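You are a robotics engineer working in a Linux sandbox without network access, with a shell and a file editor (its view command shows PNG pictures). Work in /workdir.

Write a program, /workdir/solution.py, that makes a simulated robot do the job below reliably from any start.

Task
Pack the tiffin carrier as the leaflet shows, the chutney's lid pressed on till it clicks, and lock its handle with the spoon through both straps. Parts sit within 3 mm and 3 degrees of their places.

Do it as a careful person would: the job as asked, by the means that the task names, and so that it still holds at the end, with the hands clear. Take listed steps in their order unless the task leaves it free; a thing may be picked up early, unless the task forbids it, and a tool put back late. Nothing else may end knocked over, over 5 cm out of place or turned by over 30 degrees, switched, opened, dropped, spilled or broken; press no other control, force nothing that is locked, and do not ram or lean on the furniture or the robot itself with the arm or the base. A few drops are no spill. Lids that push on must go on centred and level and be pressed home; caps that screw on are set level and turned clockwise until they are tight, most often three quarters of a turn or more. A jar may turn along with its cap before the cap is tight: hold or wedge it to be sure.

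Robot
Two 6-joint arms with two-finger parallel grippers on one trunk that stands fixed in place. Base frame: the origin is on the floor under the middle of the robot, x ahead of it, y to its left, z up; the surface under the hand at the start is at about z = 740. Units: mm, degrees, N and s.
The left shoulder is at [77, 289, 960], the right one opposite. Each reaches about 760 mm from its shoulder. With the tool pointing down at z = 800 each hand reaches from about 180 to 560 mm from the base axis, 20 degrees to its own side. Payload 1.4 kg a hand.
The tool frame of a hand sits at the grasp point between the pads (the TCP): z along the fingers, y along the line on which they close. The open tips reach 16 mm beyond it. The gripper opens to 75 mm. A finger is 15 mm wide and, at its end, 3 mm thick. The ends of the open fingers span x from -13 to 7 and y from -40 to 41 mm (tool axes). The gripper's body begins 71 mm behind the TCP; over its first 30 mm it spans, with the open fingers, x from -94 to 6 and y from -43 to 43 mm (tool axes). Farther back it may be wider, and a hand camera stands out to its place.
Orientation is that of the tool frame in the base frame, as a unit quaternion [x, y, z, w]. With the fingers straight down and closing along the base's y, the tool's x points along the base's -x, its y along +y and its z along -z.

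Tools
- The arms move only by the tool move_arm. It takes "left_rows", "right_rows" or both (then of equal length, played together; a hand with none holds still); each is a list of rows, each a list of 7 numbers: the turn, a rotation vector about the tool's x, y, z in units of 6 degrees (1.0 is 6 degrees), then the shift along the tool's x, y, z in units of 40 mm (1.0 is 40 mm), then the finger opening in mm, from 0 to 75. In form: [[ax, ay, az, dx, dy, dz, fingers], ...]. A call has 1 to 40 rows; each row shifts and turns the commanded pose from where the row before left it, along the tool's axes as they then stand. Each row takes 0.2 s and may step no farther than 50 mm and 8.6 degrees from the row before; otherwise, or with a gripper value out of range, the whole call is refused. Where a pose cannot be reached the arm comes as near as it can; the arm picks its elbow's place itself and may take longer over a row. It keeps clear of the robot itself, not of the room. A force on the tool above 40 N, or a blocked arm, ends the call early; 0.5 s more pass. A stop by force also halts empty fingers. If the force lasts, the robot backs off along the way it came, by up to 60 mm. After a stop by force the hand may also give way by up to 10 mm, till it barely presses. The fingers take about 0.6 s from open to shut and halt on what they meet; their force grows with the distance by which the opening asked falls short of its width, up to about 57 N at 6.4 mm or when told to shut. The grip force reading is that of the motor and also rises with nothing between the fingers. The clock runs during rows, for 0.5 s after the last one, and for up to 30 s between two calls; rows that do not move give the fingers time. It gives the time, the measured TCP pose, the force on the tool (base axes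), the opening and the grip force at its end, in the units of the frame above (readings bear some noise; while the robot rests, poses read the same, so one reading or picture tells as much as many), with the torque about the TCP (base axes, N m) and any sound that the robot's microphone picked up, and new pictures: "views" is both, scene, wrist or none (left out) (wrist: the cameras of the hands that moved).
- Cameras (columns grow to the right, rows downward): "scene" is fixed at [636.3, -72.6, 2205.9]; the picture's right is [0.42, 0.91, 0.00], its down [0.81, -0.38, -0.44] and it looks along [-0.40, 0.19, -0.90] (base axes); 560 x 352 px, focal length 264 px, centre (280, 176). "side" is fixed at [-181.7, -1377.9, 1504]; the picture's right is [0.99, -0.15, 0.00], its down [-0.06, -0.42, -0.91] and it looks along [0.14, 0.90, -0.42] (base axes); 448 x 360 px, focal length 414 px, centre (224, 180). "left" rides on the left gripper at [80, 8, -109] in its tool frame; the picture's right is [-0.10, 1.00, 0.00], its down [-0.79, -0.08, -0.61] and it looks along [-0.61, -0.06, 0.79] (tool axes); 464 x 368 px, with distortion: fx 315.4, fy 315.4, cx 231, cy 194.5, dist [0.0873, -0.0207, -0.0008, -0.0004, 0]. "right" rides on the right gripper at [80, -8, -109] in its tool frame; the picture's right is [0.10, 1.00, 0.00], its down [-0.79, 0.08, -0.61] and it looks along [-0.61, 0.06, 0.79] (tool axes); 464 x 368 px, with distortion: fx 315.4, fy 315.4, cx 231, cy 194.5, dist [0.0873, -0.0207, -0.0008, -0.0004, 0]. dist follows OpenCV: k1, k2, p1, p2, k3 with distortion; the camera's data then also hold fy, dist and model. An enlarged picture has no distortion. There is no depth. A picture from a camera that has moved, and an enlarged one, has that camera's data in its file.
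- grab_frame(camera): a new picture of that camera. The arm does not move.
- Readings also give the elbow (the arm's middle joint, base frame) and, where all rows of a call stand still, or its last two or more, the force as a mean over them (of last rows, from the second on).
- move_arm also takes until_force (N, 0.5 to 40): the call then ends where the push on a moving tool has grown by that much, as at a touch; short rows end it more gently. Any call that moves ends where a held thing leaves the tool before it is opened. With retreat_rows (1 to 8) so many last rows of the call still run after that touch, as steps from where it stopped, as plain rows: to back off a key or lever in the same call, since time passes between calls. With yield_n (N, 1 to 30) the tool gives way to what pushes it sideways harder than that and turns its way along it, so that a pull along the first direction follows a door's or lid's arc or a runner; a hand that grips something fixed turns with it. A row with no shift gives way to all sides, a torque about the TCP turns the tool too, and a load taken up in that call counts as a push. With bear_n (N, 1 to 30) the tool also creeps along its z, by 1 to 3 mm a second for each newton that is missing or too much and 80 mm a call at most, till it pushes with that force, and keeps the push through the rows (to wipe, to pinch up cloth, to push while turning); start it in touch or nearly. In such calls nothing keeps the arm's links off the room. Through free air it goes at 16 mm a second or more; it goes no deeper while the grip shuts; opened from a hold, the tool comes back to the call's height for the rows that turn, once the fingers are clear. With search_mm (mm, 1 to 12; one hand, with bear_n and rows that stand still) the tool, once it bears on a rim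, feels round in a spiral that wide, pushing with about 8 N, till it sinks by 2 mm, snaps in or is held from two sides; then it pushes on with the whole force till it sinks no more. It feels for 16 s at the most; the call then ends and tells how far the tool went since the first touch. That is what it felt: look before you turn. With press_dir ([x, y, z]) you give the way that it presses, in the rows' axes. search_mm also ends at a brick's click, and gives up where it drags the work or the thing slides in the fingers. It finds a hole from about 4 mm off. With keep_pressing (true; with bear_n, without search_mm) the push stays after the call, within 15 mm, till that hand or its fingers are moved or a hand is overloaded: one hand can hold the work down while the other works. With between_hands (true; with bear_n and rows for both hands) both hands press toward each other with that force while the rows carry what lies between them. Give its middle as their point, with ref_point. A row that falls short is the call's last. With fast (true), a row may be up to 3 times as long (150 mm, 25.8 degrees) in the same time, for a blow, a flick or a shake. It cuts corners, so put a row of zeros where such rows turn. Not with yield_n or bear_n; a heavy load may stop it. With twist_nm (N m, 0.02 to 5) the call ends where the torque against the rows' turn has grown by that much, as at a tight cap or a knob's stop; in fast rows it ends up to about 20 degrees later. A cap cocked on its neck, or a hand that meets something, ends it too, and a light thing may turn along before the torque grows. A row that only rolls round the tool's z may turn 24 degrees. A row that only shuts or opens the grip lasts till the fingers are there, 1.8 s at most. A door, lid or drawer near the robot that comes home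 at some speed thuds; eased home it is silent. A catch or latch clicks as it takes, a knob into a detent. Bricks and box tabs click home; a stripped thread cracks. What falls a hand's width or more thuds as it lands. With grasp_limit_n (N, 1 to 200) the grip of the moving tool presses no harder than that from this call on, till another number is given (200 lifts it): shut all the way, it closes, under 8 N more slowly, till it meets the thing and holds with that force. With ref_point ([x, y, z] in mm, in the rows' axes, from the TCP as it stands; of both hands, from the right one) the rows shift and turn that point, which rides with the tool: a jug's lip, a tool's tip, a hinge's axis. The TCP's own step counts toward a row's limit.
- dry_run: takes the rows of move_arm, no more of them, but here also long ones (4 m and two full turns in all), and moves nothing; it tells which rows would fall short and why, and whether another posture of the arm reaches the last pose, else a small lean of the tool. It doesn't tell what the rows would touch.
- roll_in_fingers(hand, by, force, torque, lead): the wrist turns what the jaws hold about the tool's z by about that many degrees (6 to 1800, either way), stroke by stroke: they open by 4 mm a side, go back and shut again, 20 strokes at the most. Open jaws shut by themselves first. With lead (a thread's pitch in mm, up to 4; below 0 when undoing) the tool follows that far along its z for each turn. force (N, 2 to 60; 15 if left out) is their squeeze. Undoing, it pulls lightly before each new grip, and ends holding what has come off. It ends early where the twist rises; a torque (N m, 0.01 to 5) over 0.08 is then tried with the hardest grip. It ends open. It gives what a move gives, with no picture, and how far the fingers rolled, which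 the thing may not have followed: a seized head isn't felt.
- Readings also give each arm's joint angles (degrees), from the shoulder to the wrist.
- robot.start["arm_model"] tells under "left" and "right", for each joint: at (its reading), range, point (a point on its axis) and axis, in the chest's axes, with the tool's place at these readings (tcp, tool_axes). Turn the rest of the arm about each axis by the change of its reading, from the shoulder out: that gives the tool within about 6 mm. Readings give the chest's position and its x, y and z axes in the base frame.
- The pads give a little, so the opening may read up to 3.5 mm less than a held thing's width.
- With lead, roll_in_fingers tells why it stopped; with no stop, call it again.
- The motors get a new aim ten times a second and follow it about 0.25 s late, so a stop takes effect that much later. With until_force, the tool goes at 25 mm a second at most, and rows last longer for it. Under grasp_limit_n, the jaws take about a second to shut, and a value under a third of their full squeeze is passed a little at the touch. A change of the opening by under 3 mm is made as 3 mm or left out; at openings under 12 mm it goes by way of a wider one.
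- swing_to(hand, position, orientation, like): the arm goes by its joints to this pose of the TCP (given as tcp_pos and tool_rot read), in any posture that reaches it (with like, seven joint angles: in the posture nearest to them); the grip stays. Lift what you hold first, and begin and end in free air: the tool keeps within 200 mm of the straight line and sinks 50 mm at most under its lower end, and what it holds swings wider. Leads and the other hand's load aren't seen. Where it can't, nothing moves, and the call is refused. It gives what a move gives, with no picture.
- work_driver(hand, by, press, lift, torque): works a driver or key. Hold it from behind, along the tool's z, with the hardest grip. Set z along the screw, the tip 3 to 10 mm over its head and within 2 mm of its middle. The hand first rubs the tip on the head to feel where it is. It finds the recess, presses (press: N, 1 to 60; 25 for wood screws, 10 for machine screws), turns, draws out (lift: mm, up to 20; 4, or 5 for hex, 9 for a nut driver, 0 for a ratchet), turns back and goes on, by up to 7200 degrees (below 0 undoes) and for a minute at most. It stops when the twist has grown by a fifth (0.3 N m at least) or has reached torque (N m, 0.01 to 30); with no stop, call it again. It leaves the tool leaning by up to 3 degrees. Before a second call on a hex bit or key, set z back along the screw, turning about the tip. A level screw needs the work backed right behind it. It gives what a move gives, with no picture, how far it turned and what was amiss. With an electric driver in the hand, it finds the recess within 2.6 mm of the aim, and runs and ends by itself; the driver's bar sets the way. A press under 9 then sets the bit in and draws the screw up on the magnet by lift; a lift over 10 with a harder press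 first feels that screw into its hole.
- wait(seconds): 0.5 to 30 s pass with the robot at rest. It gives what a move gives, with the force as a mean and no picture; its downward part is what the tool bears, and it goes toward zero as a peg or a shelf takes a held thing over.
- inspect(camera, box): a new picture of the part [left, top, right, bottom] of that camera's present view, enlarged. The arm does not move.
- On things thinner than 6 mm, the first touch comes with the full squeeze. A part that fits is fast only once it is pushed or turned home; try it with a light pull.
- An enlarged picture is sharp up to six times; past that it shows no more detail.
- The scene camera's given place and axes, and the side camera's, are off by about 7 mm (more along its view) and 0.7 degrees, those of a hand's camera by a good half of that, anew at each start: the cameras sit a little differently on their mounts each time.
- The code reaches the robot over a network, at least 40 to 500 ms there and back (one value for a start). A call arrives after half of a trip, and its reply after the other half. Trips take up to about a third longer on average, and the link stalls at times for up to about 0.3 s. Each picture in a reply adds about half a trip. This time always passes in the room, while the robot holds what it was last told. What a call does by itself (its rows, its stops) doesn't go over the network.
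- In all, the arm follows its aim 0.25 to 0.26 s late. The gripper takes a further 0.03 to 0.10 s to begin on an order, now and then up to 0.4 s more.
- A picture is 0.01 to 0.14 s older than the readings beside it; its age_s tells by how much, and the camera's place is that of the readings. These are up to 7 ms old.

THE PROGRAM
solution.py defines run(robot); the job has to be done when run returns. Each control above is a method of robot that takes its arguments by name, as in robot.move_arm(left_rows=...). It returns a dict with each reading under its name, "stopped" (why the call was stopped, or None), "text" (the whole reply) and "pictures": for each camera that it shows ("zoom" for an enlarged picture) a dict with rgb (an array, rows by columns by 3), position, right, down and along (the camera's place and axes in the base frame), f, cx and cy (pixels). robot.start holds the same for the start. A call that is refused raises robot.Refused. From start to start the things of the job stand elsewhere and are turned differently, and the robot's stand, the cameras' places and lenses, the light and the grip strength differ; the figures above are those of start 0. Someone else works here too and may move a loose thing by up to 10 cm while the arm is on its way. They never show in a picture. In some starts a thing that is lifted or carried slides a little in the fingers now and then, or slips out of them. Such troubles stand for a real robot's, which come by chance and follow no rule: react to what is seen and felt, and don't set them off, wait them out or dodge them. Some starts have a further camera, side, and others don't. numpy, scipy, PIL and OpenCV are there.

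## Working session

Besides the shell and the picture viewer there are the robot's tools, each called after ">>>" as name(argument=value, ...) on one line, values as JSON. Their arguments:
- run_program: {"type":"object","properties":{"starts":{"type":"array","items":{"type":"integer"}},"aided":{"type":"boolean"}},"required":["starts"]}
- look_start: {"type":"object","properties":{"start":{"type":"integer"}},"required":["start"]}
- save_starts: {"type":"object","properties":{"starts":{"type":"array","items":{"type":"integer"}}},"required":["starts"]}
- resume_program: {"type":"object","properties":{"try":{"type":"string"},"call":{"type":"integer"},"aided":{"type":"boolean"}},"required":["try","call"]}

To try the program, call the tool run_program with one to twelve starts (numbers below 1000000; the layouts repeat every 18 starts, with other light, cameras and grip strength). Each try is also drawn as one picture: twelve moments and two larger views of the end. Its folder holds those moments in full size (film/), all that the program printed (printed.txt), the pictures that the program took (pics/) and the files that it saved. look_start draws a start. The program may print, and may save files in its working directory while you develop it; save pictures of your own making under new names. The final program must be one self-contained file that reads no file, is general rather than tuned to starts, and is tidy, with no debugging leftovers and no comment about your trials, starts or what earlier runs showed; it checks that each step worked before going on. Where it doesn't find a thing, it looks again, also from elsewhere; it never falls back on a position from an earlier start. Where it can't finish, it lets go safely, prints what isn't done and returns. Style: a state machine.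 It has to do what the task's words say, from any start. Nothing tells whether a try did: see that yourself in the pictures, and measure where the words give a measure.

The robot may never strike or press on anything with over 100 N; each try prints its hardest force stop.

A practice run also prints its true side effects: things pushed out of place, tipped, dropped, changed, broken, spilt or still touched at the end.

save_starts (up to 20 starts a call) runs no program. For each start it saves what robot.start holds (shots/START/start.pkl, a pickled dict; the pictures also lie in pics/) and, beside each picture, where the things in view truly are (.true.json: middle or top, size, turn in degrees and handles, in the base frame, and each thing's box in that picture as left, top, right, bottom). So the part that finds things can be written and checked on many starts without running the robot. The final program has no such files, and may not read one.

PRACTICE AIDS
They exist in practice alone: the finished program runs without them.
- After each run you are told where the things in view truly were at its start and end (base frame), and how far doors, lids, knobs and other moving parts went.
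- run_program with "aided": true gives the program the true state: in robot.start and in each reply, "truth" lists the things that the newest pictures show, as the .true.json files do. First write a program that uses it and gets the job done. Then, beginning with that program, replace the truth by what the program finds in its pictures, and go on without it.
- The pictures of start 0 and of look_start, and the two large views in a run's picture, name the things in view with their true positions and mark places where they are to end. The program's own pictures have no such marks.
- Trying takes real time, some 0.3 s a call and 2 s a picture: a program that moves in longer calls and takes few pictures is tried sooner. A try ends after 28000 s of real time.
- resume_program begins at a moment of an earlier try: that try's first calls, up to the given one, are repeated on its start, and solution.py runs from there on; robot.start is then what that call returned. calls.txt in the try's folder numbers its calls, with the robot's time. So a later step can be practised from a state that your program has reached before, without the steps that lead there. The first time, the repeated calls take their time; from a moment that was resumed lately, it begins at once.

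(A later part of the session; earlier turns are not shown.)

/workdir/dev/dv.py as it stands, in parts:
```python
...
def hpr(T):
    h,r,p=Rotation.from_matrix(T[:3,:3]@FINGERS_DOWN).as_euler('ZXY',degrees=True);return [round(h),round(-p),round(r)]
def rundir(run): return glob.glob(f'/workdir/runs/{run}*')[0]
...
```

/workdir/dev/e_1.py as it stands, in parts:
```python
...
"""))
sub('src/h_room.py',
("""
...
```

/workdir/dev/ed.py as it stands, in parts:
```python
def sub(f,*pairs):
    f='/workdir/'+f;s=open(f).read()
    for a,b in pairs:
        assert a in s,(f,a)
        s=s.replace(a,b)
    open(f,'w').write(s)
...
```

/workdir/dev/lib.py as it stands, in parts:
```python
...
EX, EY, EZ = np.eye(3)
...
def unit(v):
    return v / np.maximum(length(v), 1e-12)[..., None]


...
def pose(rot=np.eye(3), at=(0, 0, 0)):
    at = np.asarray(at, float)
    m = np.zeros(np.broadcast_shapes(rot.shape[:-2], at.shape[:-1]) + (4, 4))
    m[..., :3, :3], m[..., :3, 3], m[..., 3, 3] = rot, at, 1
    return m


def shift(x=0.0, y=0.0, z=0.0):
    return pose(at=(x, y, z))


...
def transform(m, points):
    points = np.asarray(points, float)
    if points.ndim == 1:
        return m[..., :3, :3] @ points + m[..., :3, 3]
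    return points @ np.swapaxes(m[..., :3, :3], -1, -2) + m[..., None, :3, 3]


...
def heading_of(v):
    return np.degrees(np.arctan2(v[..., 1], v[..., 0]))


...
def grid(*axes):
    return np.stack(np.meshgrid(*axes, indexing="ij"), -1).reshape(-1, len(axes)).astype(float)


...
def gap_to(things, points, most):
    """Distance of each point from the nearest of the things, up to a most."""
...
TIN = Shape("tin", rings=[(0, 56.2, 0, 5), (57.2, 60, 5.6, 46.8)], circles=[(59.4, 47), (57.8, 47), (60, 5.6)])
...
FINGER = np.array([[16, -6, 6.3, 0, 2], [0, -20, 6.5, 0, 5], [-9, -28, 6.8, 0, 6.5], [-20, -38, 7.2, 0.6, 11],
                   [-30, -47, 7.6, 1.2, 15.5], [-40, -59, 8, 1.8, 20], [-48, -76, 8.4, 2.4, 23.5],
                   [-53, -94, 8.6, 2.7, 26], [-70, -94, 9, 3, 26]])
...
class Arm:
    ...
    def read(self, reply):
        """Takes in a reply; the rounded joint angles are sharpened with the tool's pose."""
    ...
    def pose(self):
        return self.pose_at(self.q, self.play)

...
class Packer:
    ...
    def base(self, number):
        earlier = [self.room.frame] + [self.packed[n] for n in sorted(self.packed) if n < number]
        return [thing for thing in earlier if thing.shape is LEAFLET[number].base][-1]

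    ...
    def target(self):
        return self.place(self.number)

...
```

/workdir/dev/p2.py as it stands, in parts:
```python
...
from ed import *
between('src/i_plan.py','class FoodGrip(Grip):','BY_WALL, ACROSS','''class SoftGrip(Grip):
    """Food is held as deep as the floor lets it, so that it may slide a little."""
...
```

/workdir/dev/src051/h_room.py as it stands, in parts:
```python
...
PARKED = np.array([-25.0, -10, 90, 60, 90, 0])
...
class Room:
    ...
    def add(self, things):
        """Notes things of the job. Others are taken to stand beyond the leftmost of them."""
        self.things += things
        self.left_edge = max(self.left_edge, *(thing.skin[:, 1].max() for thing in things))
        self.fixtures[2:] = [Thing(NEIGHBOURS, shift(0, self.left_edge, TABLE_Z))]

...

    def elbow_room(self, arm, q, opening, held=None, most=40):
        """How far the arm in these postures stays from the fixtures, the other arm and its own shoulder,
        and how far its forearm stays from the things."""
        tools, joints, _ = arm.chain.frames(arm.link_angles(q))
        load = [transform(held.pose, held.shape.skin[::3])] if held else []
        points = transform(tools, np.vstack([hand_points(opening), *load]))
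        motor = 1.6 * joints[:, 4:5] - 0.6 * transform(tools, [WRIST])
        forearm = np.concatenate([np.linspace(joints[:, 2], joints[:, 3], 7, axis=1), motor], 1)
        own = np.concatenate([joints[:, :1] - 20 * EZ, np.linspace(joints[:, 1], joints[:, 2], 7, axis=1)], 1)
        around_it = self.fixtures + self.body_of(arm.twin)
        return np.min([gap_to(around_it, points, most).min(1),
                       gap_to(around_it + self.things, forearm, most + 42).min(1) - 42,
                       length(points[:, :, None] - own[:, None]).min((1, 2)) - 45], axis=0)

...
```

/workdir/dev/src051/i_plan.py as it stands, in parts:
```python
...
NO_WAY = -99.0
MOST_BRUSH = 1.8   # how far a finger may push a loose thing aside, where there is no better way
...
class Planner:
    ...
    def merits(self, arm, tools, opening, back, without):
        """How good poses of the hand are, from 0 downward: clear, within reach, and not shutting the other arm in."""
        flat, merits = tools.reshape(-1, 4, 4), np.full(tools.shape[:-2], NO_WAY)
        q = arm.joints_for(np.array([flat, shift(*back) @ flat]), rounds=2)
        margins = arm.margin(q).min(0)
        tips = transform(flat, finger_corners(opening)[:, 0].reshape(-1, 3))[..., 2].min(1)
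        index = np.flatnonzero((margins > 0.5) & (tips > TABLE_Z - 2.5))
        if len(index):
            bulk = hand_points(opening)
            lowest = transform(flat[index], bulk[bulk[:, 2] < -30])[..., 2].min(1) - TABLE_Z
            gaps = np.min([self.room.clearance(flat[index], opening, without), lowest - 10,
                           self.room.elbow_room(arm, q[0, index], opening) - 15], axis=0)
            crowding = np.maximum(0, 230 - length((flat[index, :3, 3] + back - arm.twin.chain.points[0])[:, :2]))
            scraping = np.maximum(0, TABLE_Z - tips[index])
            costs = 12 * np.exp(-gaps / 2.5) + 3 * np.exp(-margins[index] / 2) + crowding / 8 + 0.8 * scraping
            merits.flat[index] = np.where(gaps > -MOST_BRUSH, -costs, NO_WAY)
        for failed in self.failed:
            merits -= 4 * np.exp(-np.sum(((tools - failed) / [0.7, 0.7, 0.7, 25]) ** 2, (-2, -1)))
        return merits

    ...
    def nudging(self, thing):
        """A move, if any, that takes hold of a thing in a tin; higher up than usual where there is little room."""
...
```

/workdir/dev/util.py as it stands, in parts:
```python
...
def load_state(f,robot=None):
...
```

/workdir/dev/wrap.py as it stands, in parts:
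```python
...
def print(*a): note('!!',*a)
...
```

View /workdir/dev/m1.png

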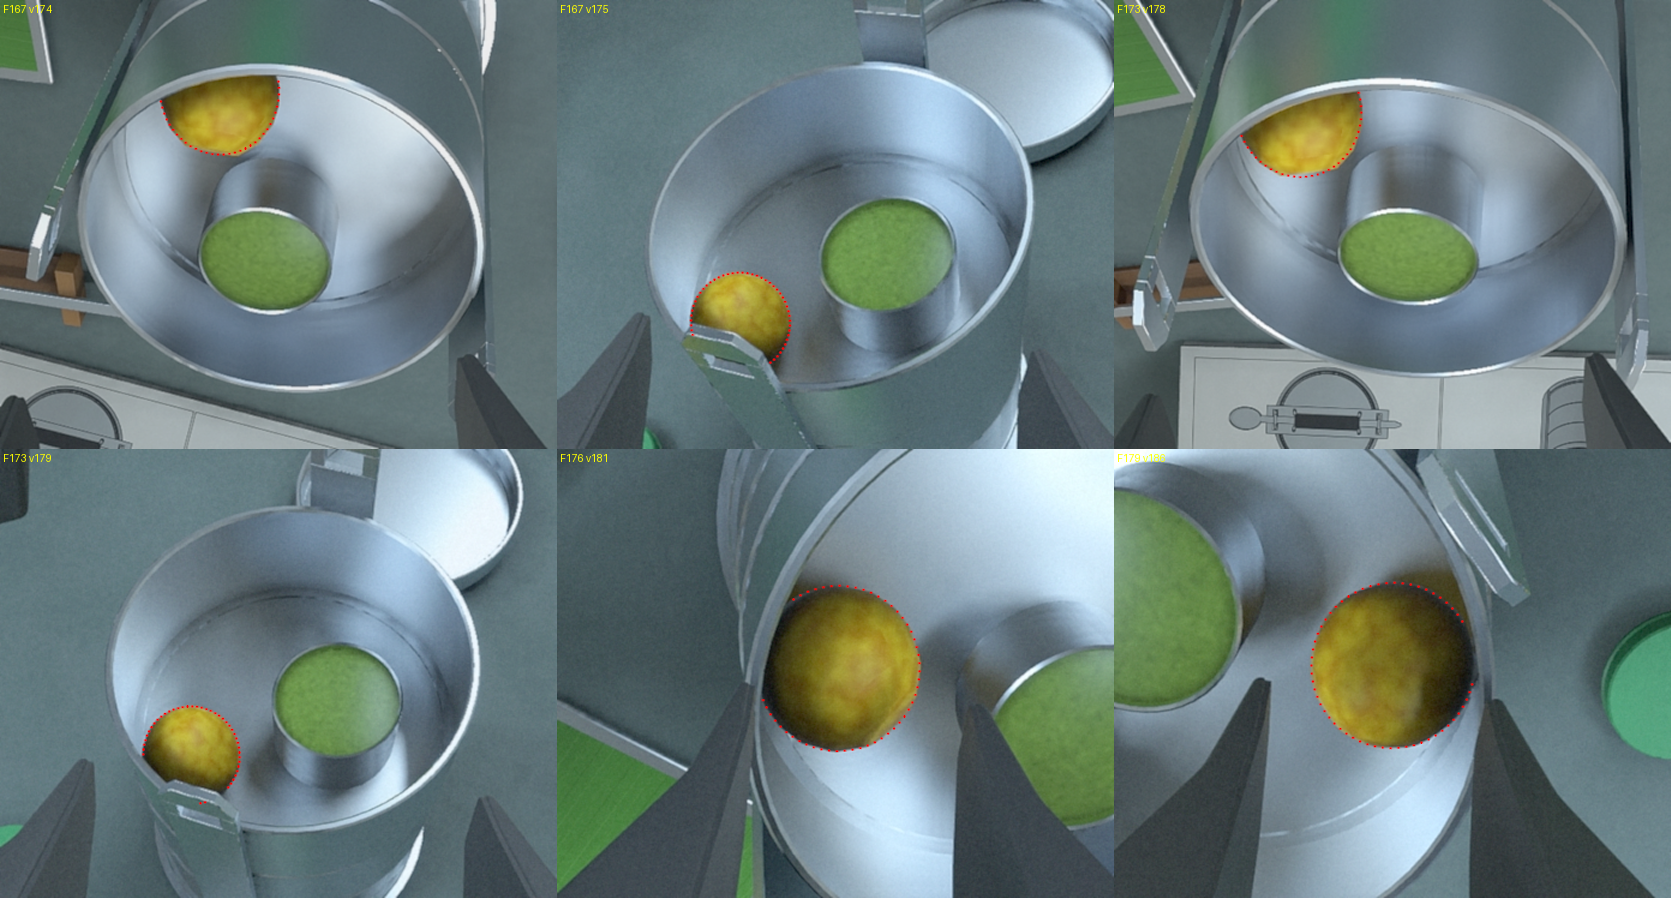

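```bash
cd /workdir && cat src/b_shapes.py | sed -n 1,131p; cat dev/dv.py | head -60; cat dev/ed.py
```

```text
# ----------------------------------------------------------------------------------------------
# Shapes: solids for clearances and outlines for finding things. Origins are under their middles.
# ----------------------------------------------------------------------------------------------

def around(count):
    angles = np.linspace(0, 2 * np.pi, count, endpoint=False)
    return np.c_[np.cos(angles), np.sin(angles), np.zeros(count)]


def along(a, b, spacing):
    count = max(1, round(length(np.subtract(b, a)) / spacing))
    return np.linspace(a, b, 2 * count + 1)[1::2]


def beyond(*excess):
    """Signed distance from a solid, given how far a point lies outside it along each of its axes."""
    return np.sqrt(sum(np.maximum(e, 0) ** 2 for e in excess)) + np.minimum(reduce(np.maximum, excess), 0)


class Shape:
    """rings: (inner radius, outer radius, foot, top); boxes: (corner, corner); rods: (end, end,
    radius); balls, a little flat below and above: (middle, radii). Sharp edges are circles:
    (radius, height) and lines: corners."""

    def __init__(self, name, rings=(), boxes=(), rods=(), balls=(), circles=(), lines=(), spacing=4, soft=False):
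        self.name, self.rings, self.soft = name, rings, soft
        self.boxes = [np.sort(np.array(box, float), axis=0) for box in boxes]
        self.rods = [(np.array(a, float), np.array(b, float), radius) for a, b, radius in rods]
        self.balls = [np.array(ball, float) for ball in balls]
        self.edges = []
        for radius, z in circles:
            spokes = around(int(32 + radius))
            self.edges.append((radius * spokes + z * EZ, np.cross(EZ, spokes)))
        for a, b in (pair for line in lines for pair in itertools.pairwise(np.array(line, float))):
            self.edges.append((along(a, b, spacing * np.clip(length(b - a) / 40, 0.4, 2)), unit(b - a)))
        skin = [outer * around(int(8 + outer)) + z * EZ for _, outer, foot, top in rings
                for z in np.linspace(top, foot, 1 + int((top - foot + 12) / 18))]
        skin += [(inner or outer / 2) * around(int(8 + 2.5 * inner)) + top * EZ for inner, outer, _, top in rings]
        skin += [grid(*(np.linspace(a, b, 2 + int((b - a) / 9)) for a, b in box.T)) for box in self.boxes]
        skin += [along(a, b, 8) + radius * way for a, b, radius in self.rods for way in (EY, -EY, EZ)]
        globe = np.vstack([np.cos(a) * around(int(1 + 27 * np.cos(a))) + np.sin(a) * EZ
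                           for a in np.radians([-90, -40, 0, 18, 36, 54, 72])])
        self.skin = np.vstack(skin + [middle + radii * globe for middle, radii in self.balls])
        self.middle = (self.skin.min(0) + self.skin.max(0)) / 2
        self.size, self.top = length(self.skin - self.middle).max(), self.skin[:, 2].max()
        self.radius = length(self.skin[:, :2]).max()

    def distance(self, points):
        """Signed distance of points from the solid."""
        x, y, z = np.moveaxis(points, -1, 0)
        r, gaps = np.hypot(x, y), []
        for inner, outer, foot, top in self.rings:
            gaps.append(beyond(np.maximum((inner or -outer) - r, r - outer), np.maximum(foot - z, z - top)))
        for box in self.boxes:
            gaps.append(beyond(*(np.maximum(a - v, v - b) for v, (a, b) in zip((x, y, z), box.T))))
        for a, b, radius in self.rods:
            way = unit(b - a)
            s = (points - a) @ way
            gaps.append(beyond(length(points - a - s[..., None] * way) - radius, np.maximum(-s, s - length(b - a))))
        for middle, radii in self.balls:
            scaled = (points - middle) / radii + 1e-9
            level = length(scaled)
            gaps.append(level * (level - 1) / length(scaled / radii))
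        return np.min(gaps, axis=0)

    def outline(self, eye):
        """Points on the edges and silhouettes as seen from the eye, with their tangents."""
        parts = list(self.edges)
        for a, b, radius in self.rods:
            side = radius * unit(np.cross(b - a, eye - a))
            parts += [(along(a, b, 4) + way * side, unit(b - a)) for way in (1, -1)]
        for middle, radii in self.balls:
            toward = (eye - middle) / radii
            far, first = length(toward), unit(np.cross(toward, [1, 0.01, 0]))
            spokes = around(64)[:, :2] @ [first, np.cross(toward / far, first)]
            rim = toward / far**2 + np.sqrt(1 - far**-2) * spokes
            tangents, flat = np.cross(toward, spokes), middle[2] / radii[2]
            cut = np.abs(rim[:, 2]) > flat
            rim[cut] = np.c_[np.sqrt(1 - flat**2) * unit(rim[cut, :2]), flat * np.sign(rim[cut, 2])]
            tangents[cut] = np.cross(EZ, rim[cut])
            parts.append((middle + radii * rim, unit(radii * tangents)))
        return np.vstack([p for p, _ in parts]), np.vstack([t + 0 * p for p, t in parts])


def both_ends(items):
    """Corners or ends of items at +x, and their mirror images at -x."""
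    return [[np.multiply(p, [way, 1, 1]) if np.ndim(p) else p for p in item] for way in (1, -1) for item in items]


class Thing:
    """A shape at a pose."""

    def __init__(self, shape, at):
        self.shape, self.pose = shape, at

    @property
    def middle(self):
        return transform(self.pose, self.shape.middle)

    @property
    def skin(self):
        return transform(self.pose, self.shape.skin)

    def distance(self, points):
        return self.shape.distance((points - self.pose[:3, 3]) @ self.pose[:3, :3])


def gap_to(things, points, most):
    """Distance of each point from the nearest of the things, up to a most."""
    gaps = np.full(points.shape[:-1], float(most))
    squares = np.einsum("...i,...i", points, points)
    for thing in things:
        middle = thing.middle
        near = squares - 2 * points @ middle + middle @ middle < (thing.shape.size + most) ** 2
        if near.any():
            gaps[near] = np.minimum(gaps[near], thing.distance(points[near]))
    return gaps


def in_sight(things, points, eye):
    """Which points the eye sees past the things."""
    ways, ends = unit(eye - points), length(eye - points)
    gone, clear = np.full(ends.shape, 0.6), np.ones(ends.shape, bool)
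    for count in range(36):
        going = clear & (gone < ends)
        gaps = gap_to(things, (points + gone[..., None] * ways)[going], 40)
        clear[going] = gaps > -0.12
        gone[going] += np.maximum(gaps + 0.3, 0.6 + 0.03 * count)
    return clear


import sys,pickle,glob,os,time; sys.path.insert(0,'/workdir/dev')
import lib; from lib import *
from mont import mont
from PIL import Image
np.set_printoptions(suppress=True,linewidth=170,precision=2)
class Rb: pass
def arms_of(s=0,cal=None):
    r=Rb(); r.start=pickle.load(open(f'/workdir/shots/{s}/start.pkl','rb'))
    arms=[Arm(r,h) for h in('left','right')]
    if cal:
        for a,c in zip(arms,pickle.load(open(cal,'rb'))): a.offsets,a.base_error,a.flex,a.mount=c
    return arms
def load(run,cal=None):
    d=glob.glob(f'/workdir/runs/{run}*')[0];s=int(d.split('start')[1])
    cal=cal or next((f for f in(d+'/cal.pkl',f'/workdir/dev/cal{s}.pkl') if os.path.exists(f)),None)
    arms=arms_of(s%18,cal);V=[]
    for e in sum((pickle.load(open(f,'rb')) for f in sorted(glob.glob(d+'/log*.pkl'))),[]):
        v=View.__new__(View);v.__dict__.update(e);v.arm=arms[v.side=='right'];V.append(v)
    return arms,V
def show(ims,cols=4,scale=1,out='/workdir/dev/m1.png',labels=None,gamma=1):
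    ims=[getattr(i,'rgb',i) for i in ims];h=max(i.shape[0] for i in ims);w=max(i.shape[1] for i in ims)
    ims=[np.pad(i if i.ndim==3 else np.dstack([i]*3),((0,h-i.shape[0]),(0,w-i.shape[1]),(0,0))) for i in ims]
    mont([Image.fromarray(np.uint8(255*(np.clip(i,0,255)/255)**gamma)) for i in ims],out,cols,scale,labels or [str(i) for i in range(len(ims))])
def draw(v,pts,k=2,col=(255,0,0),im=None,line=False):
    im=cv2.resize(v.rgb,None,fx=k,fy=k,interpolation=cv2.INTER_CUBIC) if im is None else im
    u=np.round(((v.project(np.asarray(pts,float))+.5)*k-.5)*16).astype(np.int32)
    if line: cv2.polylines(im,[u],False,col,1,cv2.LINE_AA,4)
    else:
        for p in u: cv2.circle(im,tuple(map(int,p)),10,col,-1,cv2.LINE_AA,4)
    return im
def rect(v,T,xr,yr,res=.2,step=10,gamma=.6):
    """warp onto plane z=0 of pose T, x to the right, y up; with grid ticks"""
    xs=np.arange(xr[0],xr[1],res);ys=np.arange(yr[1],yr[0],-res);X,Y=np.meshgrid(xs,ys)
    u=v.project(transform(T,np.c_[X.ravel(),Y.ravel(),0*X.ravel()])).reshape(*X.shape,2).astype(np.float32)
    im=cv2.remap(v.rgb,u,None,cv2.INTER_CUBIC);im=np.uint8(255*(im/255)**gamma);o=im.copy()
    for x in range(int(np.ceil(xr[0]/step))*step,int(xr[1]),step):
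        c=int(round((x-xr[0])/res));cv2.line(o,(c,0),(c,9999),(255,0,0),1);cv2.putText(im,str(x),(c+1,im.shape[0]-3),0,.35,(255,255,0));cv2.putText(o,str(x),(c+1,im.shape[0]-3),0,.35,(255,255,0))
    for y in range(int(np.ceil(yr[0]/step))*step,int(yr[1]),step):
        c=int(round((yr[1]-y)/res));cv2.line(o,(0,c),(9999,c),(255,0,0),1);cv2.putText(im,str(y),(0,c-1),0,.35,(255,255,0));cv2.putText(o,str(y),(0,c-1),0,.35,(255,255,0))
    return cv2.addWeighted(im,.75,o,.25,0)
def plane(x,y,at=(0,0,0)): return pose(np.array([x,y,np.cross(x,y)]).T,at)
def overlay(v,shape,T,k=1.5,others=(),im=None,col=(255,0,0)):
    p,_=shape.outline(transform(inverse(T),v.pose[:3,3]));p=transform(T,p)
    return draw(v,p[in_sight([Thing(shape,T),*others],p,v.pose[:3,3])],k,col,im)
def say(f,n=''): print(n,f.pose[:3,3],to_rotvec(f.pose[:3,:3]@turn(EZ,-heading_of(f.pose[:3,0])))[:2],round(heading_of(f.pose[:3,0]),2),'sup %.2f seen %.2f'%(f.support,f.seen),f.doubt)
import json
SURV={0:'011_start0',7:'011_start7',**{s:f'012_start{s}' for s in(3,4,8,11,13,17)}}
def truth(s):
    seen={}
    for f in glob.glob(f'/workdir/shots/{s%18}/pics/*.true.json'):
        for t in json.load(open(f))['things']: seen[tuple(t['centre'])]=t
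    K=dict(frame=FRAME,tin=TIN,lid=LID,dumpling=PADDU,idli=IDLI,laddu=LADDU,cup=CUP,handle=HANDLE)
    return [Thing(K[t['name'].split()[-1]],upright(np.array(t['centre'])-[0,0,t['size'][2]/2],t['yaw'])) for t in seen.values()]
SH={s.name:s for s in COLOURS}
def things_of(s): return [Thing(SH[n],p) for n,p in pickle.load(open(f'/workdir/dev/things{s}.pkl','rb'))]
exec(open('/workdir/dev/util.py').read())
def scene(s):
    arms=arms_of(s%18);room=Room(arms);load_scene(arms,room,s)
    for a in arms: a.q=PARKED.copy()
    return arms,room
def sub(f,*pairs):
    f='/workdir/'+f;s=open(f).read()
    for a,b in pairs:
        assert a in s,(f,a)
        s=s.replace(a,b)
    open(f,'w').write(s)
def between(f,a,b,new):
    f='/workdir/'+f;s=open(f).read();i=s.index(a);j=s.index(b,i+1) if b else len(s)
    open(f,'w').write(s[:i]+new+s[j:])
```

```bash
cd /workdir/dev && export OMP_NUM_THREADS=1 OPENBLAS_NUM_THREADS=1 && python3 - <<'E'
from ed import *
sub('src/i_plan.py',("""            merits.flat[index] = np.where(gaps > -MOST_BRUSH, -costs, NO_WAY)
""","""            possible = (gaps > -MOST_BRUSH) & self.room.off_walls(flat[index], opening, without)
            merits.flat[index] = np.where(possible, -costs, NO_WAY)
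"""))
sub('src/h_room.py',("""    def elbow_room(self""",'''    def off_walls(self, tools, opening, without):
        """Whether the fingertips at these poses neither meet a tin's wall nor have it between them."""
        tins = [thing for thing in self.things if thing.shape is TIN and thing is not without]
        span = grid(FINGER[0, 1:3], np.linspace(-1, 1, 20) * (opening / 2 + FINGER[0, 4]), FINGER[0, :1])
        return gap_to(tins, transform(tools, span), 1).min(1) > 0.7

    def elbow_room(self'''))
E
python3 build.py - && cat > t45.py <<'E'
from dv import *
import re
# food pushed against the wall: which nudges remain?
for r in sys.argv[1:]:
    tr=open(rundir(r)+'/trace.txt').read().split('\n');done=set()
    for i,l in enumerate(tr):
        if '== PLACED' in l:
            p,_=load_state(rundir(r)+'/state%04d_choose.pkl'%int(l.split()[0]))
            t=p.packed.get(p.number)
            if not t.shape.soft or p.number in done: continue
            done.add(p.number)
            for a in p.arms: a.q=PARKED.copy()
            c=p.base(p.number).pose[:3,3];v=(t.pose[:3,3]-c)*[1,1,0];t.pose=shift(*unit(v)*(57.2-.97*t.shape.radius)-v)@t.pose
            m=p.planner.nudging(t);out=''
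            if hasattr(p.planner,'pushing'):
                t0=time.time();k=p.planner.pushing(t,p.target());out='| push %s %.0fs'%(k and (k.arm.side[0],hpr(k.to_thing[-1]),'m%.1f'%k.merit,'tip %.1f'%(transform(k.to_thing[-1],16*EZ)-t.middle)[2]),time.time()-t0)
            print(r[-2:],p.number,t.shape.name,'dir %.0f'%heading_of(v),m and (m.arm.side[0],hpr(m.to_thing[-1]),'m%.1f'%m.merit),out,flush=True)
E
python3 t45.py 051_start83 > /tmp/a.txt & python3 t45.py 051_start86; wait; cat /tmp/a.txt
```

```text
86 4 paddu dir -166 ('r', [31, 10, 10], 'm-27.6') 
86 2 paddu dir 107 ('r', [96, 30, 10], 'm-17.1') 
86 1 paddu dir 18 ('r', [26, 45, -5], 'm-17.2') 
86 7 idli dir 120 ('r', [-49, 5, 8], 'm-18.8') 
86 8 idli dir -119 ('l', [61, -15, 0], 'm-3.1') 
86 6 idli dir 3 None 
86 12 laddu dir 107 ('r', [106, 45, 0], 'm-7.4') 
86 11 laddu dir 17 ('r', [16, 45, 0], 'm-8.0') 
83 2 paddu dir -152 ('l', [12, 10, -10], 'm-29.4') 
83 1 paddu dir 118 ('r', [127, 30, -10], 'm-16.2') 
83 4 paddu dir -66 ('l', [-48, 30, -10], 'm-22.7') 
83 3 paddu dir 29 ('r', [17, 30, 10], 'm-18.0') 
83 6 idli dir 104 None 
83 8 idli dir -15 ('r', [154, -10, -4], 'm-8.5') 
83 12 laddu dir -153 None 
```

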